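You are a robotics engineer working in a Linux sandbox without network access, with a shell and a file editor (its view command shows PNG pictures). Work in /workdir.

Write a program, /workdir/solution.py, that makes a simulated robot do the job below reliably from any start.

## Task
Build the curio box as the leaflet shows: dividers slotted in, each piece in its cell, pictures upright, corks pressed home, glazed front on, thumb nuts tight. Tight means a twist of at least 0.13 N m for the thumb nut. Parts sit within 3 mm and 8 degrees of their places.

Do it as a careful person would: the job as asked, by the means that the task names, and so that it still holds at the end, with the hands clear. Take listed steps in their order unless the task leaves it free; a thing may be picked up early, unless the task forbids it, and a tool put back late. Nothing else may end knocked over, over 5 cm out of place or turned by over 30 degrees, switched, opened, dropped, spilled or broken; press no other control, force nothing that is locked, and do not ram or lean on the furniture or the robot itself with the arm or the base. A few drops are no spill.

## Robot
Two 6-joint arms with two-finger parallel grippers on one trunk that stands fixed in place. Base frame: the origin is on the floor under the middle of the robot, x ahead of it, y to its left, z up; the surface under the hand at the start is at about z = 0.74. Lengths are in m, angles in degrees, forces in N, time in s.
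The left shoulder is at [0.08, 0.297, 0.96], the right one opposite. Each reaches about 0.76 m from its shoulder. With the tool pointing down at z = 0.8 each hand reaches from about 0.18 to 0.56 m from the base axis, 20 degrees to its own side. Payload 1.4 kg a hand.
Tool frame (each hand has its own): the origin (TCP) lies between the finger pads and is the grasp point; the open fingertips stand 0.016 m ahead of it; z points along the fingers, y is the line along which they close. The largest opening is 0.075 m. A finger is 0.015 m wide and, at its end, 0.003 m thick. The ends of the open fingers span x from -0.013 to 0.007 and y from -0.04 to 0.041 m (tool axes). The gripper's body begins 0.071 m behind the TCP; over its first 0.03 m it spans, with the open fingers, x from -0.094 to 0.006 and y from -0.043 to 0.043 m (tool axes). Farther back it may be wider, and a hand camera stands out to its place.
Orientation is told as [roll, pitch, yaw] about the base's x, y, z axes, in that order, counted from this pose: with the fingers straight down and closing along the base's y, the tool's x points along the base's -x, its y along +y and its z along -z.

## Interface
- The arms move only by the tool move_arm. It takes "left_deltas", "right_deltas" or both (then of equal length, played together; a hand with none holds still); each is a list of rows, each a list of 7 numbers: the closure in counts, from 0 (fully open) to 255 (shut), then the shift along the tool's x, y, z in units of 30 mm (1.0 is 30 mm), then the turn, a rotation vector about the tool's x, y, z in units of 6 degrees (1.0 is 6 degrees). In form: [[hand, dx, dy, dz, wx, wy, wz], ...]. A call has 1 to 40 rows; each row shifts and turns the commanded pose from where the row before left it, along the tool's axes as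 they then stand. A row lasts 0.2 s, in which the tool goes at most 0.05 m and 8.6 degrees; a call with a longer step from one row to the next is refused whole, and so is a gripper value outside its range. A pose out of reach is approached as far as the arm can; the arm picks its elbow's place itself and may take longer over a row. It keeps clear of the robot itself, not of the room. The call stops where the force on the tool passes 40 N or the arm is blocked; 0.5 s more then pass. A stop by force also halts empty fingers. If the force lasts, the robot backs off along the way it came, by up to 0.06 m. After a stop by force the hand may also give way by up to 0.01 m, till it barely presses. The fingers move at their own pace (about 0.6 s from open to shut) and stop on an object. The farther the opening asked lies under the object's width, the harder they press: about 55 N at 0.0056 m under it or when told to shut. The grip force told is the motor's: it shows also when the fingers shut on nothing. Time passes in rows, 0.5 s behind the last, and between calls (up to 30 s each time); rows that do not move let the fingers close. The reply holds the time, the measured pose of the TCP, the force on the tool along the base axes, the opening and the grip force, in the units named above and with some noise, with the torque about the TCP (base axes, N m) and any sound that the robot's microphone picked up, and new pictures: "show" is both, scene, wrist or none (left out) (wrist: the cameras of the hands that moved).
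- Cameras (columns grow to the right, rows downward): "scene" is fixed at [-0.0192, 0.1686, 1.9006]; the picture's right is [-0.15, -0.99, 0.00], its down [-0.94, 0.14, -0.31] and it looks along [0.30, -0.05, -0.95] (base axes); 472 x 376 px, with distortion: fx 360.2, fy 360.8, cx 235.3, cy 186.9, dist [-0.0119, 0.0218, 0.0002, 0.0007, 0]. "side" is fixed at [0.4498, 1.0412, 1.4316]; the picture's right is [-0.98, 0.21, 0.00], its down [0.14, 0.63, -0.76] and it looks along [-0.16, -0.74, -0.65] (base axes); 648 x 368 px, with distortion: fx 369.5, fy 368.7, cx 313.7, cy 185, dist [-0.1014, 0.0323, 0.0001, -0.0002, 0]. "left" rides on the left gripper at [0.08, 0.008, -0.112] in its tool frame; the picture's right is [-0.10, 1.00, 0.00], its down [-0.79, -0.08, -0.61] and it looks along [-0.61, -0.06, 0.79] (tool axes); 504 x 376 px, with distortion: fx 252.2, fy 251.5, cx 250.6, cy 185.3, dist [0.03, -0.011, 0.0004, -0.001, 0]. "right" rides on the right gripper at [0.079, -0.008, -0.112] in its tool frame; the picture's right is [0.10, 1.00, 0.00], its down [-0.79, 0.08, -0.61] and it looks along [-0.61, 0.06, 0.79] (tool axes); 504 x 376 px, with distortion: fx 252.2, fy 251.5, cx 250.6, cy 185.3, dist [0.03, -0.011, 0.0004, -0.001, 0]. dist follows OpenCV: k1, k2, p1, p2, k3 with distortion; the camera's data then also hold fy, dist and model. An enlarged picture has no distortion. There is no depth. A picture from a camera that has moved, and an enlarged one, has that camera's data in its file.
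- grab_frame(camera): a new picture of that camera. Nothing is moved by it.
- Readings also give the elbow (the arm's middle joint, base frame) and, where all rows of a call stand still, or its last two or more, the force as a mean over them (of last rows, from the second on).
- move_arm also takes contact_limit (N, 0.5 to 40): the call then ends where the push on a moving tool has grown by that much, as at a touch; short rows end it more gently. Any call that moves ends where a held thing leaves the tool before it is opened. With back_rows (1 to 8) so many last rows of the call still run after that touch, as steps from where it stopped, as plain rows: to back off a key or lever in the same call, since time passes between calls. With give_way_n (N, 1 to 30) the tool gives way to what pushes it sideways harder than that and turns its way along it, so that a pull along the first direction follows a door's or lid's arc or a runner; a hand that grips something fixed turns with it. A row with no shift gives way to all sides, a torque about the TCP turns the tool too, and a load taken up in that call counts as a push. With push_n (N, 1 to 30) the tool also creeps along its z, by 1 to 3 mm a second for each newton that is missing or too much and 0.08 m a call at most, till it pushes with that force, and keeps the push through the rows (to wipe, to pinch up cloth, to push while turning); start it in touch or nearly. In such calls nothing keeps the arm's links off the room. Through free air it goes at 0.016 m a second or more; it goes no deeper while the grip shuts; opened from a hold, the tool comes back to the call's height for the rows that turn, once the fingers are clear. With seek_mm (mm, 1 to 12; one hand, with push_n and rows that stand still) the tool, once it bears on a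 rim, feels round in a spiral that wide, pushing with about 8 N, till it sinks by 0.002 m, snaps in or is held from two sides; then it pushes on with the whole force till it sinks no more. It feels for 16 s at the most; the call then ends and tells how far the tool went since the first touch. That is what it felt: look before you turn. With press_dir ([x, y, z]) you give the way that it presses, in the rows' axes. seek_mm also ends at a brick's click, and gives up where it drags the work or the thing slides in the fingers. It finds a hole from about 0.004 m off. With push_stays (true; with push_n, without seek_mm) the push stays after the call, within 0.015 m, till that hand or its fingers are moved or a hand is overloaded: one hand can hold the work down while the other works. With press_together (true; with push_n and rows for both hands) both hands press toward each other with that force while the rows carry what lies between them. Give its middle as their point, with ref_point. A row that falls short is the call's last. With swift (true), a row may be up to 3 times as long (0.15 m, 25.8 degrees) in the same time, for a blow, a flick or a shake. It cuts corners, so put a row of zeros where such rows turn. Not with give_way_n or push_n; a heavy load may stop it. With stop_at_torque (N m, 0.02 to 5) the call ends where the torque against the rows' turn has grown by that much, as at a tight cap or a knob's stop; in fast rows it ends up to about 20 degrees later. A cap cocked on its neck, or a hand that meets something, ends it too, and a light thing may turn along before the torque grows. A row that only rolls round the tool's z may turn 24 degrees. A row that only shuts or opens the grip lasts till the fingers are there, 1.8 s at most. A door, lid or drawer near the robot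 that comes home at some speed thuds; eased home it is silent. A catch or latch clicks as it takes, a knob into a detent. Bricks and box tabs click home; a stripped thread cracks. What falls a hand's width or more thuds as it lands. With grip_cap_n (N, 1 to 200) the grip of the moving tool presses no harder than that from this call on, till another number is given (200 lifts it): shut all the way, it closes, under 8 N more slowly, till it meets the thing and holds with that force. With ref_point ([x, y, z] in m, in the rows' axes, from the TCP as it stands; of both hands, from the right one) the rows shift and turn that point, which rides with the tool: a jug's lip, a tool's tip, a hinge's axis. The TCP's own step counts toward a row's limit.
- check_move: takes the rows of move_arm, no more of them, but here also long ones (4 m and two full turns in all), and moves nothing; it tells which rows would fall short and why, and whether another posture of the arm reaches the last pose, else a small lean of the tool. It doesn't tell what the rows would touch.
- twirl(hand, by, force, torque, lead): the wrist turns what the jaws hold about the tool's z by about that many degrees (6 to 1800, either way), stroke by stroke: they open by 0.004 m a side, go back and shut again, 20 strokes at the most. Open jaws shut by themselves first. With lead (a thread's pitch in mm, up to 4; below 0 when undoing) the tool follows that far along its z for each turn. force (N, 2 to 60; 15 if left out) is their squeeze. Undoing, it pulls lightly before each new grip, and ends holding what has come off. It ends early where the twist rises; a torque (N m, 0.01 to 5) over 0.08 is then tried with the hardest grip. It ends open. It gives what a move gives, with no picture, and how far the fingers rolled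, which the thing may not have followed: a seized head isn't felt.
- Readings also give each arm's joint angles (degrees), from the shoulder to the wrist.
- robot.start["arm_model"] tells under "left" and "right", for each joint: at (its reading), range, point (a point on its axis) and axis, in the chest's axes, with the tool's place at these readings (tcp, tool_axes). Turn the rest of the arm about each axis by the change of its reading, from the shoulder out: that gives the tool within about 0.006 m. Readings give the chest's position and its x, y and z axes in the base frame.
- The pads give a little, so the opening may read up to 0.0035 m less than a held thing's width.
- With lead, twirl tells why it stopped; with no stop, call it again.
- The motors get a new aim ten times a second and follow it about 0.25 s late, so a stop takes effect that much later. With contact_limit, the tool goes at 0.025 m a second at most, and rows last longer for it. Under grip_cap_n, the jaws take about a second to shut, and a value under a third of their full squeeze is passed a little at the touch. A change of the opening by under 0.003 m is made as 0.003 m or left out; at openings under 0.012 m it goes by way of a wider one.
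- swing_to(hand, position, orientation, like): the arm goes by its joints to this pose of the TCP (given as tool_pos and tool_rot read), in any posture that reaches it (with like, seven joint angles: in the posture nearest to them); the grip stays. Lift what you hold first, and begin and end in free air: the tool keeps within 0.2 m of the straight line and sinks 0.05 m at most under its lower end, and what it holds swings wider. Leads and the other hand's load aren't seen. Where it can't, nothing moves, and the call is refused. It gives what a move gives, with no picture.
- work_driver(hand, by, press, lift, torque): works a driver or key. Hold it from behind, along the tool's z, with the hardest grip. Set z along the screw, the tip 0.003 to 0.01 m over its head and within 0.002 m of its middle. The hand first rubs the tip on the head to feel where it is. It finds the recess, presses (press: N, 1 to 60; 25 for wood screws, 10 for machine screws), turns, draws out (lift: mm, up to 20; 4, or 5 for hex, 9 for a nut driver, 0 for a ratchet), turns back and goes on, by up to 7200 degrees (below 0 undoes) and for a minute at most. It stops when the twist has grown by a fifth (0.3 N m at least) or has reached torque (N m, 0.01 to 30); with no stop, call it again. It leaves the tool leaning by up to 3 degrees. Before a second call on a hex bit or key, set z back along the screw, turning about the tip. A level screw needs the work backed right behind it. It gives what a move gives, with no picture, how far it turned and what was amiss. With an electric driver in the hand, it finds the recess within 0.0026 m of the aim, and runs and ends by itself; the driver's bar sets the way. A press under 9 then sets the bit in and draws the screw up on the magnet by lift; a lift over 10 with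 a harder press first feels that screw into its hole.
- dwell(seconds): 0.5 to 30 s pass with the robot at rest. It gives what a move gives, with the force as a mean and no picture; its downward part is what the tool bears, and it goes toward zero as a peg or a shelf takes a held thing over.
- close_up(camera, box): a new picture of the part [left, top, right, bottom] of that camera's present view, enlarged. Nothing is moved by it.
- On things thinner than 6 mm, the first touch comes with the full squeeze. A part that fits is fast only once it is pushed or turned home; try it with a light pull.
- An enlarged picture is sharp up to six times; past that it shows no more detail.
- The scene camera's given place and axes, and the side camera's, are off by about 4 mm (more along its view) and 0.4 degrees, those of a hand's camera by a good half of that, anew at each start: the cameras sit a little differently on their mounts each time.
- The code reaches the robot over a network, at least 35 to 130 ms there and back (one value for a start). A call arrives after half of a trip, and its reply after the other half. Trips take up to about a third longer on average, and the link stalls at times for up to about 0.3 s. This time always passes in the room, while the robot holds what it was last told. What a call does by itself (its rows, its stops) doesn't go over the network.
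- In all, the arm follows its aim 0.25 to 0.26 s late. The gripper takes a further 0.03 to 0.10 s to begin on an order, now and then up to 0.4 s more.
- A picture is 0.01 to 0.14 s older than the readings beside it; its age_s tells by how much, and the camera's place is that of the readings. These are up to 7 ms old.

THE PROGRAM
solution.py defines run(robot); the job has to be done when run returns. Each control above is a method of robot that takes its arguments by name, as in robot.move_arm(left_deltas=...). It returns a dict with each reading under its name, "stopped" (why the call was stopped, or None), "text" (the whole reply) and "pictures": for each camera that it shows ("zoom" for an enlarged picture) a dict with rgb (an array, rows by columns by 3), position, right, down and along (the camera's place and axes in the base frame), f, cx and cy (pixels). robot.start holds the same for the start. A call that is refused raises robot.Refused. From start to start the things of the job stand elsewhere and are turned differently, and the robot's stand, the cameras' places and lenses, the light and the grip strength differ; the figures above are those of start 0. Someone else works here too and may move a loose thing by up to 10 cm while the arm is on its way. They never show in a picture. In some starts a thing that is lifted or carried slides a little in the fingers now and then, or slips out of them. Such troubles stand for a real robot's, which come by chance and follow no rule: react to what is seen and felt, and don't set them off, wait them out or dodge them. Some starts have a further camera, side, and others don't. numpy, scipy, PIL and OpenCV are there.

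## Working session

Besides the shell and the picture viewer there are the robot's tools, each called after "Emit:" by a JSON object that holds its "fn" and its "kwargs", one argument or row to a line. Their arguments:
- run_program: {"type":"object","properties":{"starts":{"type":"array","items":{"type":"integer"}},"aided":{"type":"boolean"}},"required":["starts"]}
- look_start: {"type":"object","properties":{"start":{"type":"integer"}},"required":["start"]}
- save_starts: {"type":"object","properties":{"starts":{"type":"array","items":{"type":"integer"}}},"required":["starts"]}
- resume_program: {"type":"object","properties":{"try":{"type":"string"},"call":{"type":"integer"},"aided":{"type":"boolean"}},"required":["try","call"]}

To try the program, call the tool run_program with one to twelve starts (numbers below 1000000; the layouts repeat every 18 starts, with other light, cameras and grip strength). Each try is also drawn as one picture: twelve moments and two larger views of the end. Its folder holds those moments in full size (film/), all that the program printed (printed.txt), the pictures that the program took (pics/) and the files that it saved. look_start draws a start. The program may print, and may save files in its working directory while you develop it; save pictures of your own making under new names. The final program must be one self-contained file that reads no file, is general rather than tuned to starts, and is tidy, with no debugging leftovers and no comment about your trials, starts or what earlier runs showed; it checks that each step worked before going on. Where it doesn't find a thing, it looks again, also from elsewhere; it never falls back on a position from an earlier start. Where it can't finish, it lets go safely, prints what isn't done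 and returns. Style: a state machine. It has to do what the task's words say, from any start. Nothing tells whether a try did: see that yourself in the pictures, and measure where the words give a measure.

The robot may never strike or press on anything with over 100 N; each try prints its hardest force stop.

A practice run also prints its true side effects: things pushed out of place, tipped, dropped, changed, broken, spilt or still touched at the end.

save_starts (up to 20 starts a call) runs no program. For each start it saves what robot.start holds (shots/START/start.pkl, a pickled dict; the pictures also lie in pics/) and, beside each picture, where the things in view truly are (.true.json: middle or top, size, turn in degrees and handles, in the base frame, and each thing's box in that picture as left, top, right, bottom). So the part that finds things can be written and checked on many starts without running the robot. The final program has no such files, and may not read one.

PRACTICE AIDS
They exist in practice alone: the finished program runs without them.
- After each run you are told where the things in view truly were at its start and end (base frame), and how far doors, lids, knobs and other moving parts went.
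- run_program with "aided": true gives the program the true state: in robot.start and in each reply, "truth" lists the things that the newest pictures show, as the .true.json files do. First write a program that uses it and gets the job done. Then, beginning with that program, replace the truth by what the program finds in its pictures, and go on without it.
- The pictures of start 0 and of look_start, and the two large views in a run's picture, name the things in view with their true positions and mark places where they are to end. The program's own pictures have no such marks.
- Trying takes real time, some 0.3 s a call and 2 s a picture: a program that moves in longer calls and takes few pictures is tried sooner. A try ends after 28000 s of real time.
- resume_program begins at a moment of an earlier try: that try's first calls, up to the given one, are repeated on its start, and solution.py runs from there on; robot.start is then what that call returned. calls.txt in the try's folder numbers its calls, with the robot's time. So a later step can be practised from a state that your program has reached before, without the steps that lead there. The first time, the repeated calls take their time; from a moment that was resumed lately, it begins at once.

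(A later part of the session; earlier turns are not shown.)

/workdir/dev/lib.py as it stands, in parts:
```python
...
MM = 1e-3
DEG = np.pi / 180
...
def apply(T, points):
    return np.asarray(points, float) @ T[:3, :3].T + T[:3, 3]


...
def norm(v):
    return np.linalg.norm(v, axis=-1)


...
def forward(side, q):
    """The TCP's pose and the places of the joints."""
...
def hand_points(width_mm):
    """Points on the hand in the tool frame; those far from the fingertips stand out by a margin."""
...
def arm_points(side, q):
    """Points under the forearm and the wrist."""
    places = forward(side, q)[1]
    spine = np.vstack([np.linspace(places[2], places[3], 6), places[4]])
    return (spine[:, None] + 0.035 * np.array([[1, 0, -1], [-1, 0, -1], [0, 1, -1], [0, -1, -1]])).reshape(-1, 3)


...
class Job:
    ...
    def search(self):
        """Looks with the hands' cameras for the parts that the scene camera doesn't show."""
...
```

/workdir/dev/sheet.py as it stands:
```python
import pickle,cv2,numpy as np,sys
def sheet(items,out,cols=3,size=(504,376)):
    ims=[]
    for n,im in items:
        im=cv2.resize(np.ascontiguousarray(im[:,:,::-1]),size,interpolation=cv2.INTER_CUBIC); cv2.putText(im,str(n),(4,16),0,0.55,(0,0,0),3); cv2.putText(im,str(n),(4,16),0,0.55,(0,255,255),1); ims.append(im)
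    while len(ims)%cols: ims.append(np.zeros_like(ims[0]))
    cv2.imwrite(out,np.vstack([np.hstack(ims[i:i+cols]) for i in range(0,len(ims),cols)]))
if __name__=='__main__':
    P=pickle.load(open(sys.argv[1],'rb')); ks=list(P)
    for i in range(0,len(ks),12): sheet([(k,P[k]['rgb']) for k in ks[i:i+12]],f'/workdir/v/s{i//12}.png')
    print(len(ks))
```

```bash
cd /workdir; grep -h "out of reach" runs/03[3-9]*/log.txt | sed 's/.*(row/(row/' | sed 's/short by.*//' | sed 's/row [0-9]*//' | sort | uniq -c; grep -n "out of reach" runs/03[3-9]*/log.txt | cut -c1-200 | grep -v "start[37]/" ; sed -n 212,232p runs/039_start3/log.txt | cut -c1-250; awk '$1>=300 && $1<=316' runs/039_start3/moves.txt; awk '$1>=385 && $1<=402' runs/039_start3/moves.txt
```

```text
     11 (: joint 4 at its end (1 is at the shoulder); 
      2 (: the arm can't take that pose from this posture; 
     18 (: the arm would meet the other arm; 
     12 (: the arm would meet the robot's body; 
      6 TROUBLE bee block it is out of reach
runs/033_start6/log.txt:181:TROUBLE bee block it is out of reach
runs/033_start6/log.txt:188:TROUBLE bee block it is out of reach
runs/033_start6/log.txt:195:TROUBLE bee block it is out of reach
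runs/033_start6/log.txt:202:TROUBLE bee block it is out of reach
runs/033_start6/log.txt:209:TROUBLE bee block it is out of reach
runs/033_start6/log.txt:216:TROUBLE bee block it is out of reach
runs/035_start6/log.txt:1:    TEXT 205 left hand out of reach, approached as far as the arm can: row 1 (row 1: the arm would meet the robot's body; short by 0.004 m and 0.0 degrees)
runs/035_start6/log.txt:4:    TEXT 206 left hand out of reach, approached as far as the arm can: row 1 (row 1: the arm would meet the robot's body; short by 0.006 m and 0.0 degrees)
runs/035_start6/log.txt:7:    TEXT 207 left hand out of reach, approached as far as the arm can: row 1 (row 1: the arm would meet the robot's body; short by 0.006 m and 0.0 degrees)
runs/035_start6/log.txt:10:    TEXT 208 left hand out of reach, approached as far as the arm can: row 1 (row 1: the arm would meet the robot's body; short by 0.006 m and 0.0 degrees)
runs/035_start6/log.txt:13:    TEXT 209 left hand out of reach, approached as far as the arm can: row 1 (row 1: the arm would meet the robot's body; short by 0.006 m and 0.0 degrees)
runs/035_start6/log.txt:16:    TEXT 210 left hand out of reach, approached as far as the arm can: row 1 (row 1: the arm would meet the robot's body; short by 0.009 m and 0.0 degrees)
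runs/035_start6/log.txt:19:    TEXT 211 left hand out of reach, approached as far as the arm can: row 1 (row 1: the arm would meet the robot's body; short by 0.008 m and 0.0 degrees)
runs/035_start6/log.txt:22:    TEXT 212 left hand out of reach, approached as far as the arm can: row 1 (row 1: the arm would meet the robot's body; short by 0.009 m and 0.0 degrees)
runs/035_start6/log.txt:25:    TEXT 213 left hand out of reach, approached as far as the arm can: row 1 (row 1: the arm would meet the robot's body; short by 0.008 m and 0.0 degrees)
runs/035_start6/log.txt:28:    TEXT 214 left hand out of reach, approached as far as the arm can: row 1 (row 1: the arm would meet the robot's body; short by 0.008 m and 0.0 degrees)
runs/035_start6/log.txt:31:    TEXT 215 left hand out of reach, approached as far as the arm can: row 1 (row 1: the arm would meet the robot's body; short by 0.008 m and 0.0 degrees)
runs/035_start6/log.txt:45:    TEXT 218 left hand out of reach, approached as far as the arm can: row 8 (row 8: joint 4 at its end (1 is at the shoulder); short by 0.029 m and 1.0 degrees)
runs/035_start6/log.txt:48:    TEXT 219 left hand out of reach, approached as far as the arm can: row 1 (row 1: joint 4 at its end (1 is at the shoulder); short by 0.023 m and 3.0 degrees)
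runs/036_start1/log.txt:21:    TEXT 33 left hand out of reach, approached as far as the arm can: row 8 (row 8: joint 4 at its end (1 is at the shoulder); short by 0.011 m and 1.0 degrees)
runs/036_start1/log.txt:25:    TEXT 34 left hand out of reach, approached as far as the arm can: row 8 (row 8: joint 4 at its end (1 is at the shoulder); short by 0.034 m and 4.0 degrees)
runs/036_start1/log.txt:29:    TEXT 35 left hand out of reach, approached as far as the arm can: row 4 (row 4: joint 4 at its end (1 is at the shoulder); short by 0.013 m and 2.0 degrees)
runs/036_start1/log.txt:33:    TEXT 36 left hand out of reach, approached as far as the arm can: row 2 (row 2: joint 4 at its end (1 is at the shoulder); short by 0.012 m and 2.0 degrees)
runs/036_start1/log.txt:139:    TEXT 200 left hand out of reach, approached as far as the arm can: row 17 (row 17: joint 4 at its end (1 is at the shoulder); short by 0.003 m and 1.0 degrees)
runs/036_start1/log.txt:235:    TEXT 355 left hand out of reach, approached as far as the arm can: row 20 (row 20: joint 4 at its end (1 is at the shoulder); short by 0.007 m and 2.0 degrees)
runs/036_start1/log.txt:245:    TEXT 365 right hand out of reach, approached as far as the arm can: row 1 (row 1: the arm can't take that pose from this posture; short by 0.009 m and 0.0 degrees)
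runs/036_start1/log.txt:248:    TEXT 369 left hand out of reach, approached as far as the arm can: row 20 (row 20: joint 4 at its end (1 is at the shoulder); short by 0.006 m and 2.0 degrees)
runs/036_start1/log.txt:270:    TEXT 403 right hand out of reach, approached as far as the arm can: row 9 (row 9: the arm would meet the robot's body; short by 0.003 m and 0.0 degrees)
runs/036_start1/log.txt:273:    TEXT 407 left hand out of reach, approached as far as the arm can: row 20 (row 20: joint 4 at its end (1 is at the shoulder); short by 0.009 m and 3.0 degrees)
runs/036_start1/log.txt:288:    TEXT 423 left hand out of reach, approached as far as the arm can: row 20 (row 20: joint 4 at its end (1 is at the shoulder); short by 0.01 m and 3.0 degrees)
runs/039_start12/log.txt:259:    TEXT 399 right hand out of reach, approached as far as the arm can: row 2 (row 2: the arm would meet the other arm; short by 0.017 m and 0.0 degrees)
runs/039_start12/log.txt:262:    TEXT 401 right hand out of reach, approached as far as the arm can: row 1 (row 1: the arm would meet the other arm; short by 0.014 m and 0.0 degrees)
runs/039_start12/log.txt:265:    TEXT 403 right hand out of reach, approached as far as the arm can: row 1 (row 1: the arm would meet the other arm; short by 0.011 m and 0.0 degrees)
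runs/039_start17/log.txt:436:    TEXT 717 right hand out of reach, approached as far as the arm can: row 1 (row 1: the arm can't take that pose from this posture; short by 0.0 m and 3.0 degrees)
  route [635.7 -417.2] (6.12 insert right 48.00 -40.67 -0.00 [439.7 -26.3])
== approach short divider call 289 t 294 cpu 43 mem 235
  rack (0.69) 121 [7.9 -3.5 0.4 | 0.0 -0.0 -0.0] home [7.4 2.4 2.1 | 0.1 -0.1 18.4]
  hover 1.00 46 [-0.0 -0.0 0.0 | 0.0 -0.0 -0.0]
== grip short divider call 293 t 305 cpu 43 mem 235
  at grip [0.4 0.7 -0.6 | -0.2 -0.1 -0.1] [1.6 -0.5 -1.0]
  shut 2.00 56.20 [-0.6 -0.1 0.1 | -0.1 0.0 -0.1] [0.0 1.1 1.1]
  rack (0.50 0.50) 70 [-5.3 2.0 0.0 | -0.0 0.0 -0.9] home [1.8 2.6 2.1 | 0.1 -0.1 17.5]
    kept k/0304_rack
== insert short divider call 304 t 315 cpu 44 mem 235
  over [-0.2 -0.8 0.0 | 0.2 0.1 0.0] (0.95 601)
helper 32 0.90
  large 0.73 162 [1.7 0.1 -2.1 | -0.5 -0.1 -0.0]
    kept k/0311_large
  look [0.8 3.1 77.1 | 0.7 -0.3 0.0] (0.78 570) [-1.0 0.3 1.3]
    TEXT 312 right hand out of reach, approached as far as the arm can: row 1 (row 1: the arm would meet the other arm; short by 0.016 m and 2.0 degrees)
TROUBLE short divider the right arm stopped: it fell short
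== recover short divider call 312 t 327 cpu 45 mem 235
find_case 0.83 0.74 [-2.0 0.4 -0.0 | 0.0 -0.0 -0.0] [-0.0 -0.0 -0.0 | 0.0 -0.0 -0.0]
== insert short divider call 318 t 338 cpu 46 mem 235
  over [-0.4 -0.7 0.3 | 0.3 0.0 0.1] (0.95 640)
300 r 1 c197  p [624.6 -386.2 44.4] lag [0.1 -0.7 -3.5] q [0.4 67.1 0.0 51.9 40.8 135.3 63.4] F [-2.8 -0.5 0.7] w 16.0 0.1
301 r 1 c197  p [626.2 -385.2 46.4] lag [-0.7 -1.7 -4.0] q [0.5 67.0 0.0 51.5 40.9 135.3 63.4] F [1.6 -0.5 -1.0] w 16.0 0.1
302 r 1 c255 200 p [625.8 -386.7 46.7] lag [-0.3 -0.2 -4.3] q [0.4 67.1 0.0 51.5 41.0 135.3 63.4] F [0.0 1.1 1.1] w 2.0 56.2
303 r 7 c255  p [623.3 -386.1 97.0] lag [2.2 -0.4 6.3] q [0.4 63.7 0.0 46.3 50.4 135.3 63.6] F [-0.6 0.0 -1.0] w 2.0 55.7
305 r 16 c255  p [406.3 -11.9 126.9] lag [-3.8 -1.4 -1.3] q [49.8 24.7 0.0 109.7 12.5 128.3 45.9] F [-1.0 0.3 1.3] w 2.0 56.1
307 l 1 c0  p [109.6 582.6 256.5] lag [0.5 1.5 3.2] q [-80.2 5.0 0.0 94.7 71.7 89.6 -0.5] F [0.4 0.7 -0.7] w 75.0 0.0
308 l 23 c0  p [408.3 111.6 176.7] lag [-1.5 -0.2 -1.5] q [16.0 9.1 0.0 118.7 19.2 49.0 -46.2] F [-0.9 0.5 0.3] w 75.0 0.1
312 r 1 c255  p [406.0 -12.4 114.1] lag [-2.4 -0.8 -15.3] q [50.0 25.9 0.0 111.7 8.8 129.2 45.9] F [0.2 0.1 0.8] w 2.0 56.1
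313 r 2 c255  p [404.7 -13.5 160.5] lag [1.6 0.1 3.8] q [50.1 20.9 0.0 106.9 19.1 129.1 45.8] F [0.2 -1.7 -1.7] w 2.0 56.0
314 l 23 c0  p [109.8 582.6 257.8] lag [0.3 1.5 1.9] q [-80.0 4.9 0.0 94.5 71.8 89.8 -0.3] F [0.6 0.4 -2.1] w 75.0 0.1
315 r 20 c255  p [109.2 -585.9 262.3] lag [0.9 1.8 -2.6] q [-80.0 5.4 0.0 93.0 72.6 90.4 -0.3] F [0.0 0.0 -1.2] w 2.0 56.2
387 r 3 c255  p [406.0 -13.0 49.9] lag [-2.9 0.4 -13.7] q [49.9 35.2 0.0 114.6 -2.7 129.1 46.0] F [-1.7 1.1 8.4] w 2.0 56.6
391 r 1 c255  p [406.0 -13.2 50.3] lag [-0.9 0.3 -4.5] q [50.0 35.2 0.0 114.6 -2.6 129.2 45.9] F [-0.7 0.4 3.7] w 2.0 56.0
392 r 1 c201  p [405.6 -12.8 50.5] lag [-0.5 -0.1 -4.7] q [50.1 35.1 0.0 114.6 -2.5 129.2 46.1] F [-0.6 0.1 -0.4] w 16.0 0.0
393 r 2 c201  p [403.8 -13.8 97.3] lag [2.2 -0.1 13.5] q [50.1 28.1 0.0 112.4 7.1 129.1 46.1] F [0.4 0.1 -1.2] w 16.0 0.0
394 r 1 c160  p [403.9 -13.8 97.2] lag [-0.1 0.0 0.1] q [50.1 28.1 0.0 112.4 7.1 129.1 46.1] F [-0.1 0.6 -0.1] w 27.9 0.0
395 r 2 c160  p [403.9 -13.8 97.3] lag [0.3 -1.0 50.1] q [50.1 28.1 0.0 112.4 7.1 129.1 46.1] F [1.4 0.8 -0.1] w 27.9 0.0
396 r 1 c119  p [403.9 -13.8 97.3] lag [0.0 0.0 0.0] q [50.1 28.1 0.0 112.4 7.1 129.1 46.1] F [0.2 0.2 -0.2] w 39.9 0.0
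397 r 2 c119  p [403.8 -13.8 97.3] lag [0.4 -1.0 50.2] q [50.1 28.1 0.0 112.4 7.1 129.1 46.1] F [0.4 0.1 -0.2] w 39.9 0.0
398 r 1 c79  p [403.8 -13.7 97.3] lag [0.0 -0.1 0.0] q [50.1 28.1 0.0 112.4 7.1 129.1 46.1] F [1.1 0.4 -1.3] w 51.9 0.1
399 r 2 c79  p [403.8 -13.7 97.3] lag [0.3 -1.0 50.2] q [50.1 28.1 0.0 112.4 7.1 129.1 46.1] F [0.3 0.6 -0.7] w 51.9 0.1
400 r 1 c38  p [404.1 -13.5 98.1] lag [-0.3 -0.2 -0.8] q [50.1 28.1 0.0 112.2 7.4 129.1 46.1] F [0.8 1.4 0.9] w 63.8 0.0
401 r 2 c38  p [404.1 -13.5 98.1] lag [0.3 -1.0 50.2] q [50.1 28.1 0.0 112.2 7.4 129.1 46.1] F [0.0 -1.2 0.9] w 63.8 0.1
402 r 1 c0  p [403.7 -13.6 97.7] lag [0.4 0.1 0.4] q [50.1 28.1 0.0 112.4 7.2 129.1 46.1] F [0.0 -0.1 0.3] w 74.9 0.1
```

```bash
cd /workdir; cat dev/sim.py; cat dev/show.py; ls runs/039_start3 runs/039_start3/ck | head -80; ls dev
```

```text
from tools import *
DET=pickle.load(open('/workdir/dev/det.pkl','rb'))
def make(st):
    job=Job(FakeRobot(st)); b=job.bench; DEV['job']=job; DEV['log']=open('/dev/null','w')
    D,small=DET[st]; b.case=D['black curio case']; b.leaflet=D['leaf']; b.move_rack(D['long divider'])
    next(p for p in b.parts if p.kind=='front').pose=D['glazed front']
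    for n,pose in small:
        p=next((p for p in b.parts if p.name==n and p.pose is None),None)
        if p: p.pose=pose
    x,y=np.meshgrid(np.arange(.2,.6,.03),np.arange(-.55,.7,.03)); b.spaces=np.c_[x.ravel(),y.ravel(),0*x.ravel()]
    b.mat=np.array([[b.leaflet[0,3]+.2,0,.74]])
    return job,b
import sys,glob,cv2,os; sys.path.insert(0,'/workdir/dev')
from sheet import sheet
run=sys.argv[1]; items=[]
for pat in sys.argv[2:]:
    fs=sorted(glob.glob(f'/workdir/runs/{run}/k/{pat}*.jpg')) or sorted(glob.glob(f'/workdir/runs/{run}/{pat}'))
    items+=[(os.path.basename(f)[:-4],cv2.imread(f)[...,::-1]) for f in fs]
print(len(items)); sheet(items[:12],'/workdir/v/a.png',cols=min(3,len(items)) if len(items)!=4 else 2)
runs/039_start3:
calls.txt
ck
film
film.png
k
log.txt
moves.txt
pics
printed.txt
solution.py

runs/039_start3/ck:
0000_survey.pkl
0013_calibrate.pkl
0042_choose.pkl
0043_approach.pkl
0046_shift.pkl
0058_choose.pkl
0059_approach.pkl
0062_shift.pkl
0076_choose.pkl
0077_approach.pkl
0080_grip.pkl
0092_insert.pkl
0135_check.pkl
0136_choose.pkl
0137_approach.pkl
0141_grip.pkl
0151_insert.pkl
0206_check.pkl
0207_choose.pkl
0208_approach.pkl
0212_grip.pkl
0220_insert.pkl
0287_check.pkl
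0288_choose.pkl
0289_approach.pkl
0293_grip.pkl
0304_insert.pkl
0312_recover.pkl
0318_insert.pkl
0393_recover.pkl
0395_recover.pkl
0397_recover.pkl
0399_recover.pkl
0401_recover.pkl
0403_survey.pkl
0417_choose.pkl
0418_approach.pkl
0421_grip.pkl
0430_insert.pkl
0493_check.pkl
0494_choose.pkl
0494_finish.pkl
__pycache__
ak.py
b.sh
base.py
build.sh
case18.pkl
casem.py
ck_cork.pkl
ck_front.pkl
ck_nut0.pkl
ck_nut25.pkl
ck_nuts.pkl
ck_twirl.pkl
config.json
det.pkl
ed.py
faces.pkl
hooks.py
kin.py
kin_obs.pkl
lib.py
names.py
obs11.pkl
pinch.py
plot.py
replay.py
sheet.py
show.py
sim.py
t1.py
t10.py
t11.py
t12.py
t13.py
t14.py
t15.py
t16.py
t17.py
t18.py
t19.py
t2.py
t20.py
t21.py
t22.py
t23.py
t24.py
t25.py
t26.py
t27.py
t28.py
t29.py
t3.py
t30.py
t31.py
t32.py
t33.py
t34.py
t35.py
t36.py
t37.py
t38.py
t39.py
t4.py
t40.py
t41.py
t42.py
t43.py
t44.py
t45.py
t46.py
t47.py
t48.py
t49.py
t5.py
t50.py
t51.py
t52.py
t53.py
t54.py
t55.py
t56.py
t57.py
t58.py
t59.py
t6.py
t7.py
t8.py
t9.py
tools.py
vis.py
```

```bash
cd /workdir/dev; cat tools.py | head -40; cat > t60.py <<'E'
from tools import *
import re,glob
def readq(line):
    q=np.array(re.search(r'q \[(.*?)\]',line).group(1).split(),float); p=np.array(re.search(r'p \[(.*?)\]',line).group(1).split(),float)
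    return q,p
def myq(side,q7):
    s=1 if side=='right' else -1
    return np.array([s*q7[0],q7[1],q7[3],q7[4],-(q7[5]-90)*1,q7[6]])*DEG
def fit(side,q7,p):
    best=None
    for a,b,c in itertools.product((1,-1),repeat=3):
        q=np.array([a*q7[0],q7[1],q7[3],q7[4],b*(q7[5]-90),c*q7[6]])*DEG
        e=norm(forward(side,q)[0][:3,3]/MM-p-[0,0,740])
        if best is None or e<best[0]: best=(e,a,b,c,q)
    return best
def parts(side,q):
    T,pl=forward(side,q); cam=np.array([80,0,-112])*MM
    return dict(fore=np.linspace(pl[2],pl[3],20),wrist=np.linspace(pl[3],pl[4],10),roll=np.linspace(pl[4],apply(T,[-.044,0,-.1]),10),palm=apply(T,np.linspace([-.044,-.03,-.085],[-.044,.03,-.085],7)),
      fing=apply(T,np.linspace([-.044,0,-.07],[0,0,0],10)),cam=apply(T,cam[None]),mount=apply(T,np.linspace([0,0,-.1],cam,8)),upper=np.linspace(pl[1],pl[2],20))
rows=[]
for d in sorted(glob.glob('../runs/03[3-9]*')):
    try: L=open(d+'/moves.txt').read().split('\n')
    except: continue
    bad={int(m) for m in re.findall(r'TEXT (\d+) .*meet the other arm',open(d+'/log.txt').read())}
    Q={}
    for line in L:
        if not line: continue
        n=int(line.split()[0]); side={'l':'left','r':'right'}[line.split()[1]]
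        q7,p=readq(line)
        if len(q7)<7: continue
        f=fit(side,q7,p); Q[side]=f[4]
        if len(Q)==2:
            A,B=parts('left',Q['left']),parts('right',Q['right'])
            ds=sorted((norm(a[:,None]-b[None]).min()/MM,ka,kb) for ka,a in A.items() for kb,b in B.items())
            if ds[0][0]<150: rows.append((n in bad,d[8:],n,f[:4],ds[:4]))
for r in rows:
    if r[0]: print(r[1],r[2],np.round(r[3],0),[(round(a),b,c) for a,b,c in r[4]])
ok=[r for r in rows if not r[0]]
m={}
for r in ok:
    for a,b,c in r[4]:
        k=tuple(sorted((b,c))); m[k]=min(m.get(k,(999,)),(round(a),r[1],r[2]))
print(sorted(m.items(),key=lambda kv:kv[1]))
E
python3 t60.py
```

```text
import sys; sys.path.insert(0,'/workdir/dev')
from lib import *; import pickle,json,glob,time
from sheet import sheet
np.set_printoptions(precision=1,suppress=True,linewidth=200)
def mk(d):
    p=Picture.__new__(Picture); p.__dict__.update(d); p.grains={}; p.size=np.array(p.rgb.shape[1::-1]); p.smooth=cv2.GaussianBlur(p.rgb.astype(np.float32),(0,0),.7); return p
def load(f): return {k:mk(v) for k,v in pickle.load(open(f,'rb')).items()}
def overlay(p,pose,solids,scen,k=1,im=None,col=(255,0,0),blind=False):
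    im=cv2.resize(p.rgb,None,fx=k,fy=k,interpolation=cv2.INTER_CUBIC) if im is None else im
    e=Edges(p,pose,solids,scen,blind)
    for u in (p.pixels(apply(pose,e.points))+.5)*k-.5: cv2.circle(im,(int(round(u[0]*8)),int(round(u[1]*8))),11,col,-1,cv2.LINE_AA,3)
    return im
def mmdeg(T):
    v=untwist(T); return np.r_[v[:3]/MM,v[3:]/DEG]
from scipy.optimize import least_squares
def bundle(fn,G,free,groups,widths=(8,5,3,2,2),gs=2.0,blind=False):
    """groups: [pictures,pose,scenery,sigma(6)] ; poses are updated in place"""
    G=dict(G); G0=dict(G); n=len(free); P0=[g[1] for g in groups]
    for w in widths:
        S=fn(G); SS=[fn({**G,k:G[k]+1e-5}) for k in free]; R=[];J=[];W=[]
        for i,g in enumerate(groups):
            for p in g[0]:
                e=Edges(p,g[1],S,g[2],blind)
                if not len(e.points): continue
                e.measure(g[1],w); r,sl=e.linearise(g[1],g[1]); j=np.zeros((len(r),n+6*len(groups))); j[:,n+6*i:n+6*i+6]=sl*g[3]; eye=apply(inv(g[1]),p.pose[:3,3])
                for a,s in enumerate(SS):
                    q=np.vstack([o.edges(eye)[0] for o in s]); j[:,a]=((q[e.index]-e.points)*sl[:,:3]).sum(1)/1e-5
                R.append(r);J.append(j);W.append(e.weight)
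        r,J,W=np.concatenate(R),np.vstack(J),np.concatenate(W); pr=np.r_[np.full(n,gs**-2),np.ones(6*len(groups))]
        x0=np.r_[[G[k]-G0[k] for k in free],np.concatenate([untwist(inv(a)@g[1])/g[3] for a,g in zip(P0,groups)])]; x=0*x0
        for it in range(5):
            V=W/(1+((r-J@x)/(.4*w/(1+.5*it)+.2))**2)**2; H=J.T@(J*V[:,None])+np.diag(pr); x=np.linalg.solve(H,J.T@(V*r)-pr*x0)
        for a,k in enumerate(free): G[k]+=x[a]
        for i,g in enumerate(groups): g[1]=g[1]@twist(x[n+6*i:n+6*i+6]*g[3])
    print({k:round(float(G[k]),2) for k in free},'inl',np.mean((np.abs(r-J@x)<1)&(W>.3)).round(2),len(r)); return G
def truths(s):
    T={}
    for cam in ('scene','side','left','right'):
        j=json.load(open(f'/workdir/shots/{s}/pics/000_{cam}.true.json'))
        for t in (j if isinstance(j,list) else j['things']):Traceback (most recent call last):
  File "/workdir/dev/t60.py", line 24, in <module>
    bad={int(m) for m in re.findall(r'TEXT (\d+) .*meet the other arm',open(d+'/log.txt').read())}
                                                                       ~~~~^^^^^^^^^^^^^^
FileNotFoundError: [Errno 2] No such file or directory: '../runs/038_start16/log.txt'
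```

```bash
cd /workdir/dev; sed -i "s/runs\/03\[3-9\]\*/runs\/039*/" t60.py; python3 t60.py
```

```text
039_start12 399 [0. 1. 1. 1.] [(107, 'fing', 'palm'), (133, 'fing', 'fing'), (139, 'fing', 'roll'), (150, 'fing', 'mount')]
039_start12 401 [0. 1. 1. 1.] [(106, 'fing', 'palm'), (132, 'fing', 'fing'), (139, 'fing', 'roll'), (147, 'palm', 'palm')]
039_start12 403 [1. 1. 1. 1.] [(106, 'fing', 'palm'), (131, 'fing', 'fing'), (139, 'fing', 'roll'), (146, 'palm', 'palm')]
039_start3 312 [1. 1. 1. 1.] [(103, 'fing', 'palm'), (126, 'fing', 'fing'), (135, 'palm', 'palm'), (136, 'fing', 'roll')]
039_start3 393 [0. 1. 1. 1.] [(101, 'fing', 'palm'), (128, 'fing', 'fing'), (134, 'fing', 'roll'), (142, 'fing', 'mount')]
039_start3 395 [0. 1. 1. 1.] [(101, 'fing', 'palm'), (128, 'fing', 'fing'), (134, 'fing', 'roll'), (142, 'fing', 'mount')]
039_start3 397 [0. 1. 1. 1.] [(101, 'fing', 'palm'), (128, 'fing', 'fing'), (134, 'fing', 'roll'), (142, 'fing', 'mount')]
039_start3 399 [0. 1. 1. 1.] [(101, 'fing', 'palm'), (128, 'fing', 'fing'), (134, 'fing', 'roll'), (142, 'fing', 'mount')]
039_start3 401 [0. 1. 1. 1.] [(101, 'fing', 'palm'), (128, 'fing', 'fing'), (134, 'fing', 'roll'), (142, 'fing', 'mount')]
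039_start7 286 [1. 1. 1. 1.] [(108, 'fing', 'palm'), (131, 'fing', 'fing'), (137, 'palm', 'palm'), (142, 'fing', 'roll')]
039_start7 346 [1. 1. 1. 1.] [(110, 'fing', 'palm'), (129, 'fing', 'fing'), (130, 'palm', 'palm'), (144, 'fing', 'roll')]
039_start7 394 [0. 1. 1. 1.] [(110, 'fing', 'palm'), (133, 'fing', 'fing'), (140, 'palm', 'palm'), (143, 'fing', 'roll')]
039_start7 395 [0. 1. 1. 1.] [(110, 'fing', 'palm'), (133, 'fing', 'fing'), (140, 'palm', 'palm'), (143, 'fing', 'roll')]
039_start7 396 [0. 1. 1. 1.] [(110, 'fing', 'palm'), (133, 'fing', 'fing'), (140, 'palm', 'palm'), (143, 'fing', 'roll')]
039_start7 397 [0. 1. 1. 1.] [(110, 'fing', 'palm'), (133, 'fing', 'fing'), (140, 'palm', 'palm'), (143, 'fing', 'roll')]
039_start7 411 [0. 1. 1. 1.] [(111, 'fing', 'palm'), (130, 'fing', 'fing'), (131, 'palm', 'palm'), (144, 'fing', 'roll')]
039_start7 425 [0. 1. 1. 1.] [(110, 'fing', 'palm'), (130, 'fing', 'fing'), (132, 'palm', 'palm'), (144, 'fing', 'roll')]
039_start7 439 [0. 1. 1. 1.] [(111, 'fing', 'palm'), (127, 'palm', 'palm'), (128, 'fing', 'fing'), (144, 'fing', 'roll')]
[(('fing', 'palm'), (95, '039_start12', 251)), (('fing', 'mount'), (110, '039_start12', 251)), (('fing', 'roll'), (119, '039_start12', 251)), (('palm', 'palm'), (120, '039_start7', 347)), (('fing', 'fing'), (121, '039_start12', 191)), (('fing', 'wrist'), (126, '039_start12', 303)), (('palm', 'roll'), (141, '039_start7', 347)), (('fore', 'palm'), (148, '039_start5', 115)), (('palm', 'wrist'), (157, '039_start16', 436)), (('cam', 'fing'), (157, '039_start9', 335))]
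```

```bash
cd /workdir/dev; cat > t61.py <<'E'
from tools import *
import re,glob
exec(open('t60.py').read().split('def parts')[0].split('import re,glob')[1])
def body(side,q,w):
    return np.vstack([apply(forward(side,q)[0],hand_points(int(w))[::3]),arm_points(side,q)])
rows=[]
for d in sorted(glob.glob('../runs/039*'))+sorted(glob.glob('../runs/033*')):
    L=open(d+'/moves.txt').read().split('\n') if os.path.exists(d+'/moves.txt') else []
    bad={int(m) for m in re.findall(r'TEXT (\d+) .*meet the other arm',open(d+'/log.txt').read())}
    Q={};W={}
    for line in L:
        if not line: continue
        n=int(line.split()[0]); side={'l':'left','r':'right'}[line.split()[1]]
        q7,p=readq(line)
        if len(q7)<7: continue
        f=fit(side,q7,p); Q[side]=f[4]; W[side]=float(line.split()[-2])
        if len(Q)==2 and norm(forward('left',Q['left'])[0][:3,3]-forward('right',Q['right'])[0][:3,3])<.3:
            rows.append((cKDTree(body('left',Q['left'],W['left'])).query(body('right',Q['right'],W['right']))[0].min()/MM,n in bad,d[8:],n))
print([(round(r[0]),r[2],r[3]) for r in rows if r[1]])
print([(round(r[0]),r[2],r[3]) for r in sorted(rows) if not r[1]][:30])
E
python3 t61.py; cd ..; grep -h "^helper" runs/039*/log.txt | awk '{print $2,$3}' | tr '\n' ';'
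```

```text
[(57, '039_start12', 399), (56, '039_start12', 401), (56, '039_start12', 403), (48, '039_start3', 312), (51, '039_start3', 393), (51, '039_start3', 395), (51, '039_start3', 397), (51, '039_start3', 399), (46, '039_start3', 401), (54, '039_start7', 286), (52, '039_start7', 346), (57, '039_start7', 394), (57, '039_start7', 395), (57, '039_start7', 396), (57, '039_start7', 397), (53, '039_start7', 411), (53, '039_start7', 425), (51, '039_start7', 439)]
[(38, '039_start3', 403), (40, '039_start12', 178), (41, '039_start7', 347), (41, '039_start12', 446), (41, '039_start12', 251), (42, '039_start7', 426), (42, '039_start3', 402), (42, '039_start7', 412), (43, '039_start12', 250), (44, '039_start12', 480), (44, '039_start12', 445), (45, '039_start7', 243), (45, '039_start7', 235), (45, '039_start7', 239), (45, '039_start7', 244), (46, '039_start7', 189), (46, '039_start7', 287), (46, '039_start3', 308), (46, '039_start5', 328), (46, '039_start12', 229), (46, '039_start12', 305), (46, '039_start5', 308), (46, '039_start7', 398), (46, '039_start5', 332), (46, '039_start3', 400), (46, '039_start12', 441), (47, '039_start5', 324), (47, '039_start12', 182), (47, '039_start12', 450), (47, '039_start5', 304)]
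76 0.93;24 0.90;28 0.90;26 0.84;76 0.93;27 0.90;41 0.90;26 0.84;42 0.90;31 0.84;39 0.98;40 0.98;22 0.90;33 0.90;46 0.90;77 0.93;30 0.90;30 0.90;34 0.90;39 0.84;87 0.93;87 0.93;87 0.93;87 0.93;87 0.93;87 0.93;87 0.93;87 0.93;87 0.93;87 0.93;87 0.93;69 0.98;25 0.90;32 0.90;32 0.90;32 0.90;43 0.90;69 0.89;19 0.84;26 0.90;28 0.84;76 0.89;20 0.84;33 0.84;25 0.84;20 0.84;19 0.84;19 0.84;19 0.84;19 0.84;19 0.84;88 0.80;25 0.90;26 0.90;40 0.90;
```

```bash
cd /workdir; cut -c1-240 runs/039_start4/log.txt | sed -n '40,175p'
```

```text
  view 2 0.84 567 [1.3 -0.4 -4.2 | -0.0 -0.2 0.2]
    surprise 1.55
  fingers 0.77 [-0.2 0.7 0.7 | -0.0 -0.0 0.0]
    surprise 0.42
  view 3 0.92 510 [1.7 0.0 -0.1 | 0.0 -0.3 0.2]
    surprise 0.82
  fingers 0.82 [-0.5 0.5 1.2 | -0.0 -0.0 0.0]
    surprise 0.55
  view 4 0.89 507 [-23.7 -10.7 -12.3 | 1.6 -1.7 -2.0]
    surprise 16.03
  view 4 0.36 326 [4.0 8.8 1.2 | -2.3 4.2 -1.1]
    kept k/0045_view
  view 4 0.87 491 [0.1 0.0 -1.0 | -0.1 0.1 0.1]
    surprise 0.38
  fingers 0.45 [-0.1 0.2 0.4 | -0.0 -0.0 0.0]
  view 5 0.93 722 [0.7 -0.4 -0.2 | 0.0 -0.1 -0.1]
    surprise 0.67
  fingers 0.81 [-0.4 0.5 1.3 | -0.1 0.0 0.0]
    surprise 0.77
  view 6 0.89 559 [0.2 1.2 -1.1 | 0.2 0.0 -0.1]
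    surprise 0.95
  fingers 0.67 [-0.4 0.3 1.2 | -0.0 0.0 0.0]
    surprise 0.57
calibrated [-3.5 -4.5 0.0 | 0.0 0.0 -0.1] [2.4 -1.2 -11.0 83.7 -11.4 -8.7 1.1 0.1 10.8 1.0 -0.7 -6.4 0.1 -12.8 3.1 3.6 -0.0 1.8 -0.1 0.7] [-15.0 -4.8 -5.1 103.8 -21.7 -7.2 0.8 0.6 3.9 7.2 -0.8 -4.8 6.9 -5.4 -0.6 -0.1 0.1 0.2 6.3 1.9]
== search long divider call 51 t 88 cpu 10 mem 247
  search [466.5 490.3 752.0] 11
    kept k/0055_search
assign 0 (thumb nut) [0.6]
  search [736.5 506.2 752.0] 11
    kept k/0058_search
assign 1 () [1.0]
== choose long divider call 58 t 102 cpu 10 mem 247
  route [700.6 -175.0] None
  shift (9.03 [-4.2 -34.7 0.0 | 0.0 0.0 -24.0] -14.00)
== approach short divider call 59 t 102 cpu 16 mem 247
  rack (0.92) 287 [-1.1 7.7 3.0 | 0.0 -0.0 0.1] home [-1.1 7.7 3.0 | 0.0 -0.0 0.1]
  hover 0.99 80 [-0.0 -0.1 0.1 | 0.0 -0.0 0.1]
== shift short divider call 63 t 119 cpu 16 mem 247
  at grip [-0.0 -0.1 1.4 | -0.2 0.0 0.1] [3.0 1.1 0.3]
  shut 2.40 51.30 [0.3 5.5 1.1 | -1.0 0.0 0.4] [-4.2 -1.2 0.4]
  rack truth (([711.0 -173.0 28.0] 5) ([668.0 -97.0 25.0] 4) ([687.0 -256.0 25.0] 5) ([643.0 -181.0 23.0] 12))
  shifted [2.8 2.9 0.5 | -0.3 0.7 0.3] [-6.3 -4.1 1.6] 2.40 (([673.0 -189.0 28.0] 6) ([663.0 -103.0 26.0] 6) ([617.0 -256.0 26.0] 6) ([606.0 -169.0 23.0] 13))
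  rack (0.97) 278 [-0.8 -0.8 -0.9 | -0.0 -0.0 1.0] home [-3.4 -38.6 -0.9 | -0.0 -0.0 -23.4]
  rack truth (([675.0 -190.0 22.0] 0) ([665.0 -104.0 22.0] 0) ([619.0 -257.0 22.0] 0) ([610.0 -170.0 22.0] 0))
== choose short divider call 78 t 132 cpu 16 mem 247
  route [660.7 -190.0] (8.92 insert right 48.00 40.42 -4.00 [508.4 134.7])
== approach long divider call 79 t 132 cpu 17 mem 247
  rack (0.63) 383 [-4.4 12.0 4.9 | -0.0 0.0 -0.0] home [-2.6 -25.8 4.0 | -0.0 -0.0 -23.5]
  hover 0.95 106 [0.1 1.6 0.2 | 0.0 0.0 -0.1]
== choose long divider call 82 t 137 cpu 17 mem 247
  route [675.1 -189.8] None
  shift (2.56 [-4.2 -34.7 0.0 | -0.0 0.0 -24.0] 0.00)
== approach short divider call 83 t 137 cpu 19 mem 247
  rack (0.87) 353 [-4.1 -6.5 -5.2 | -0.0 -0.0 0.1] home [-9.0 -30.2 -1.2 | -0.1 -0.0 -23.3]
  hover 0.99 78 [-0.0 0.1 0.2 | -0.0 -0.0 -0.2]
== shift short divider call 86 t 142 cpu 19 mem 247
  at grip [0.3 0.2 -0.4 | -0.1 0.0 0.2] [-2.7 -0.6 -0.5]
  shut 2.40 50.80 [0.2 1.1 -0.2 | -0.3 -0.1 0.3] [0.5 -0.7 1.4]
  rack truth (([676.0 -190.0 22.0] 0) ([666.0 -104.0 22.0] 0) ([620.0 -257.0 23.0] 1) ([611.0 -171.0 23.0] 1))
  shifted [-0.1 -0.3 2.1 | 0.3 -0.3 -0.3] [-3.7 0.3 0.1] 2.40 (([675.0 -190.0 22.0] 0) ([666.0 -104.0 22.0] 0) ([620.0 -257.0 22.0] 0) ([610.0 -172.0 23.0] 1))
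  rack (0.75) 334 [-2.1 1.4 -2.0 | -0.0 -0.0 0.1] home [-6.8 -31.6 -2.0 | -0.0 -0.0 -23.5]
  rack truth (([676.0 -190.0 22.0] 0) ([666.0 -104.0 22.0] 0) ([620.0 -257.0 22.0] 0) ([610.0 -171.0 22.0] 0))
== choose short divider call 102 t 154 cpu 19 mem 247
  route [668.8 -186.5] (11.46 insert right 48.00 72.67 -4.00 [508.4 134.7])
== approach long divider call 103 t 154 cpu 20 mem 247
  rack (0.15 0.36) 401 [-14.7 13.8 2.2 | 0.0 0.0 0.1] home [-14.8 -13.0 0.2 | 0.0 -0.0 -23.5]
    kept k/0106_rack
  hover 0.14 117 [-0.0 0.7 0.0 | -0.0 -0.0 0.3]
    kept k/0106_hover
== survey long divider call 106 t 158 cpu 20 mem 247
find_case 0.84 0.84 [1.1 1.4 0.0 | -0.0 0.0 0.0] [-0.0 0.0 0.0 | -0.0 0.0 0.0]
assign 14 () [0.8 0.9 0.9]
== choose long divider call 123 t 164 cpu 24 mem 252
  route [660.2 -199.7] (11.04 insert right 48.00 40.42 -4.00 [508.4 134.7])
== approach long divider call 124 t 164 cpu 25 mem 252
  rack (0.25 0.28) 358 [-17.2 -2.2 0.6 | 0.0 0.0 0.4] home [-19.3 -18.3 0.6 | 0.0 0.0 -23.0]
    kept k/0127_rack
== survey long divider call 127 t 176 cpu 25 mem 252
find_case 0.84 0.84 [1.1 1.4 0.0 | -0.0 0.0 0.0] [0.0 0.0 0.0 | -0.0 0.0 0.0]
assign 14 () [0.8 0.9 0.9]
== choose long divider call 144 t 182 cpu 29 mem 252
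  route [660.2 -199.7] (11.04 insert right 48.00 40.42 -4.00 [508.4 134.7])
== approach long divider call 145 t 182 cpu 30 mem 252
  rack (0.41 0.20) 437 [-4.8 -0.9 5.4 | -0.1 -0.0 0.7] home [-7.4 -22.1 5.4 | -0.1 -0.0 -22.8]
    kept k/0148_rack
  hover 0.04 143 [-0.0 -5.9 0.0 | 0.0 0.0 0.0]
    kept k/0148_hover
== survey long divider call 148 t 194 cpu 30 mem 252
find_case 0.84 0.84 [1.1 1.4 0.0 | -0.0 0.0 -0.0] [-0.0 -0.0 0.0 | -0.0 0.0 -0.0]
assign 14 () [0.8 0.9 0.9]
== choose long divider call 165 t 200 cpu 34 mem 252
  route [656.6 -210.6] (12.78 insert right 40.00 71.57 -4.00 [508.4 134.7])
== approach long divider call 166 t 200 cpu 35 mem 252
  rack (0.25 0.24) 326 [-6.6 -2.6 0.4 | 0.0 -0.0 1.0] home [-4.2 -26.8 0.4 | -0.0 -0.0 -21.8]
    kept k/0169_rack
== survey long divider call 169 t 212 cpu 35 mem 252
find_case 0.84 0.84 [1.1 1.4 0.0 | -0.0 0.0 0.0] [0.0 -0.0 0.0 | -0.0 0.0 0.0]
assign 14 () [0.8 0.9 0.9]
== choose long divider call 186 t 217 cpu 39 mem 252
  route [656.6 -210.6] (12.78 insert right 40.00 71.57 -4.00 [508.4 134.7])
== approach long divider call 187 t 217 cpu 40 mem 252
  rack (0.18 0.17) 371 [-0.4 -3.6 -0.2 | 0.0 -0.0 -0.1] home [1.2 -30.0 -0.2 | 0.0 -0.0 -22.9]
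    kept k/0190_rack
== survey long divider call 190 t 229 cpu 40 mem 252
find_case 0.84 0.85 [1.1 1.4 0.0 | -0.0 0.0 -0.0] [0.0 -0.0 0.0 | -0.0 0.0 -0.0]
assign 14 () [0.8 0.9 0.9]
== choose long divider call 207 t 235 cpu 44 mem 252
  route [656.6 -210.6] (12.78 insert right 40.00 71.57 -4.00 [508.4 134.7])
== approach long divider call 208 t 235 cpu 45 mem 252
    TEXT 210 stopped in row 24 (right hand): the force on the tool passed its limit at 40 N (the readings are from after the stop); the commanded pose is now the measured one
TROUBLE long divider the right arm stopped: stopped in row 24 (right hand): the force on the tool passed its limit at 40 N (the readings are from after the stop); the commanded pose is now the measured one
== recover long divider call 210 t 246 cpu 45 mem 252
    TEXT 212 stopped in row 8 (right hand): the force on the tool passed its limit at 40 N (the readings are from after the stop); the commanded pose is now the measured one
TROUBLE long divider the right arm stopped: stopped in row 8 (right hand): the force on the tool passed its limit at 40 N (the readings are from after the stop); the commanded pose is now the measured one
== recover long divider call 212 t 249 cpu 45 mem 252
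    TEXT 214 stopped in row 5 (right hand): the force on the tool passed its limit at 40 N (the readings are from after the stop); the commanded pose is now the measured one
TROUBLE long divider the right arm stopped: stopped in row 5 (right hand): the force on the tool passed its limit at 40 N (the readings are from after the stop); the commanded pose is now the measured one
== recover long divider call 214 t 252 cpu 45 mem 252
    TEXT 216 stopped in row 5 (right hand): the force on the tool passed its limit at 40 N (the readings are from after the stop); the commanded pose is now the measured one
TROUBLE long divider the right arm stopped: stopped in row 5 (right hand): the force on the tool passed its limit at 40 N (the readings are from after the stop); the commanded pose is now the measured one
== recover long divider call 216 t 254 cpu 45 mem 252
    TEXT 218 stopped in row 6 (right hand): the force on the tool passed its limit at 40 N (the readings are from after the stop); the commanded pose is now the measured one
TROUBLE long divider the right arm stopped: stopped in row 6 (right hand): the force on the tool passed its limit at 40 N (the readings are from after the stop); the commanded pose is now the measured one
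== finish long divider call 218 t 257 cpu 45 mem 252
```

```bash
cd /workdir; awk '($1>=36 && $1<=48) || ($1>=76 && $1<=83) || ($1>=100 && $1<=108)|| ($1>=124 && $1<=128) || ($1>=145 && $1<=149) || ($1>=207 && $1<=222)' runs/039_start4/moves.txt; cd dev; python3 show.py 039_start4 0045 0106_rack 0127 0148_rack 0169 0190
```

```text
36 r 18 c0  p [417.9 26.1 105.4] lag [-2.3 0.1 -3.3] q [41.8 26.7 0.0 114.7 -6.1 97.7 37.5] F [-0.2 -0.5 -0.2] w 75.1 0.1
38 r 11 c0  p [404.9 152.6 104.8] lag [-0.5 0.1 -2.0] q [59.6 52.4 0.0 65.8 37.7 128.3 85.2] F [-1.9 -1.6 -0.1] w 75.1 0.0
40 r 25 c0  p [536.6 -35.3 108.2] lag [-1.2 -1.0 -3.9] q [21.1 49.4 0.0 70.0 41.6 49.3 -93.2] F [1.1 -0.1 -0.1] w 75.1 0.1
42 r 16 c0  p [528.2 -37.4 109.4] lag [-2.4 -1.8 -7.2] q [19.7 69.1 0.0 31.3 69.2 46.9 -48.7] F [-9.1 -3.0 -0.3] w 75.1 0.1
44 r 18 c0  p [470.3 12.2 136.9] lag [-4.3 -2.2 -3.2] q [41.4 38.1 0.0 80.9 31.8 92.6 -41.6] F [2.3 2.2 0.8] w 75.1 0.1
46 r 10 c0  p [460.3 -23.9 99.2] lag [0.9 -0.1 2.7] q [26.1 34.1 0.0 101.6 7.4 63.8 -2.0] F [1.8 0.5 0.5] w 75.1 0.1
48 r 11 c0  p [433.6 65.8 133.9] lag [-0.5 1.2 -2.0] q [43.8 38.4 0.0 80.7 34.7 102.1 70.9] F [-1.2 -1.5 0.0] w 75.1 0.1
76 r 2 c173  p [599.2 -162.1 110.0] lag [1.6 1.4 5.6] q [15.8 49.2 0.0 67.2 36.5 82.0 -58.0] F [-6.0 -1.2 -0.5] w 24.5 0.0
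80 r 1 c194 200 p [599.3 -161.0 110.5] lag [1.5 0.3 5.1] q [15.9 49.1 0.0 67.2 36.4 82.1 -58.0] F [-0.6 0.1 -0.8] w 18.4 0.1
81 r 13 c194  p [658.8 -223.7 90.7] lag [3.8 0.4 5.1] q [-0.7 70.1 0.0 35.7 49.8 47.1 -68.4] F [-8.2 0.9 -1.6] w 18.4 0.0
100 r 4 c173  p [611.3 -180.1 115.2] lag [-2.0 0.5 -1.1] q [8.5 59.6 0.0 45.3 55.0 64.3 -61.8] F [10.6 1.1 0.6] w 24.1 0.1
104 r 1 c194 200 p [610.0 -179.6 113.2] lag [-0.7 -0.0 0.9] q [8.6 59.7 0.0 45.5 55.1 64.3 -61.8] F [1.6 0.3 1.3] w 18.4 0.1
105 r 9 c194  p [662.2 -249.4 95.4] lag [-0.7 -2.4 -1.1] q [-3.3 72.0 0.0 30.8 54.1 46.1 -71.9] F [-11.1 1.2 0.6] w 18.4 0.0
107 r 24 c194  p [112.7 -589.2 263.0] lag [-2.6 5.1 -3.3] q [-79.8 5.1 0.0 93.1 71.5 89.8 -0.1] F [0.4 -2.6 1.5] w 18.4 0.0
125 r 1 c194 200 p [112.3 -587.2 260.6] lag [-2.2 3.1 -0.9] q [-79.8 5.1 0.0 93.6 71.6 89.8 -0.1] F [0.0 -2.5 2.2] w 18.4 0.1
126 r 24 c194  p [658.5 -234.8 89.7] lag [3.5 1.4 4.8] q [-1.8 70.2 0.0 35.6 50.4 46.7 -69.3] F [-10.1 2.2 0.3] w 18.4 0.0
128 r 24 c194  p [112.7 -587.7 262.1] lag [-2.6 3.6 -2.4] q [-79.6 5.4 0.0 93.0 72.1 89.9 -0.3] F [0.7 -3.0 2.4] w 18.4 0.1
146 r 1 c194 200 p [112.5 -587.3 261.7] lag [-2.4 3.2 -2.0] q [-79.6 5.4 0.0 93.1 72.1 90.0 -0.3] F [0.0 -2.4 1.8] w 18.4 0.0
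147 r 24 c194  p [658.4 -235.1 87.9] lag [3.6 1.7 6.6] q [-1.8 69.9 0.0 36.6 49.6 46.8 -69.3] F [-8.4 1.1 -1.3] w 18.4 0.0
149 r 24 c194  p [112.5 -585.6 258.9] lag [-2.4 1.5 0.8] q [-79.6 5.3 0.0 93.9 71.8 89.9 0.0] F [0.0 -1.4 0.4] w 18.4 0.1
209 r 1 c194 200 p [112.2 -588.3 260.9] lag [-2.1 4.2 -1.2] q [-79.8 5.6 0.0 93.1 71.9 89.9 -0.3] F [0.1 -1.0 2.1] w 18.4 0.2
210 r 24 c194  p [644.3 -287.7 83.4] lag [6.5 12.2 5.9] q [-5.0 69.0 0.0 36.0 56.4 54.3 -73.4] F [-0.3 -0.5 -1.9] w 18.4 0.1
211 r 1 c152  p [649.7 -288.4 91.8] lag [-5.4 0.7 -8.4] q [-5.0 68.4 0.0 35.8 55.6 54.3 -73.4] F [3.3 -0.6 0.3] w 30.3 0.1
212 r 8 c152  p [621.2 -285.3 92.2] lag [12.0 -1.3 26.2] q [-4.9 69.9 0.0 30.9 66.7 54.4 -73.4] F [4.9 -1.0 -1.2] w 30.3 0.2
213 r 1 c111  p [620.3 -284.9 88.3] lag [0.9 -0.4 3.9] q [-4.9 70.3 0.0 31.0 66.6 54.4 -73.4] F [8.6 -1.4 0.1] w 42.2 0.1
214 r 6 c111  p [621.2 -283.5 98.6] lag [-19.6 0.6 27.6] q [-4.7 69.1 0.0 31.3 66.8 54.4 -73.4] F [4.6 -0.8 0.1] w 42.2 0.1
215 r 1 c71  p [611.5 -283.5 83.9] lag [9.7 0.0 14.7] q [-4.8 70.7 0.0 31.0 68.6 54.4 -73.4] F [2.5 -0.3 -2.0] w 54.4 0.0
216 r 6 c71  p [620.4 -286.0 100.7] lag [-27.8 4.5 22.1] q [-5.0 68.6 0.0 31.7 67.0 54.2 -73.5] F [-4.8 0.7 -0.3] w 54.4 0.1
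217 r 1 c29  p [615.5 -283.6 99.6] lag [4.9 -2.4 1.1] q [-4.8 68.9 0.0 31.2 68.4 54.3 -73.4] F [6.8 -1.2 -0.4] w 66.3 0.0
218 r 6 c29  p [615.5 -282.3 99.2] lag [-19.2 0.7 41.4] q [-4.6 68.9 0.0 31.3 68.2 54.4 -73.3] F [-19.5 2.5 -4.8] w 66.3 0.0
219 r 24 c29  p [110.9 -589.1 266.3] lag [-0.8 5.0 -6.6] q [-81.4 4.4 0.0 93.2 71.5 87.2 -1.5] F [1.3 -2.1 2.5] w 66.3 0.0
6
```

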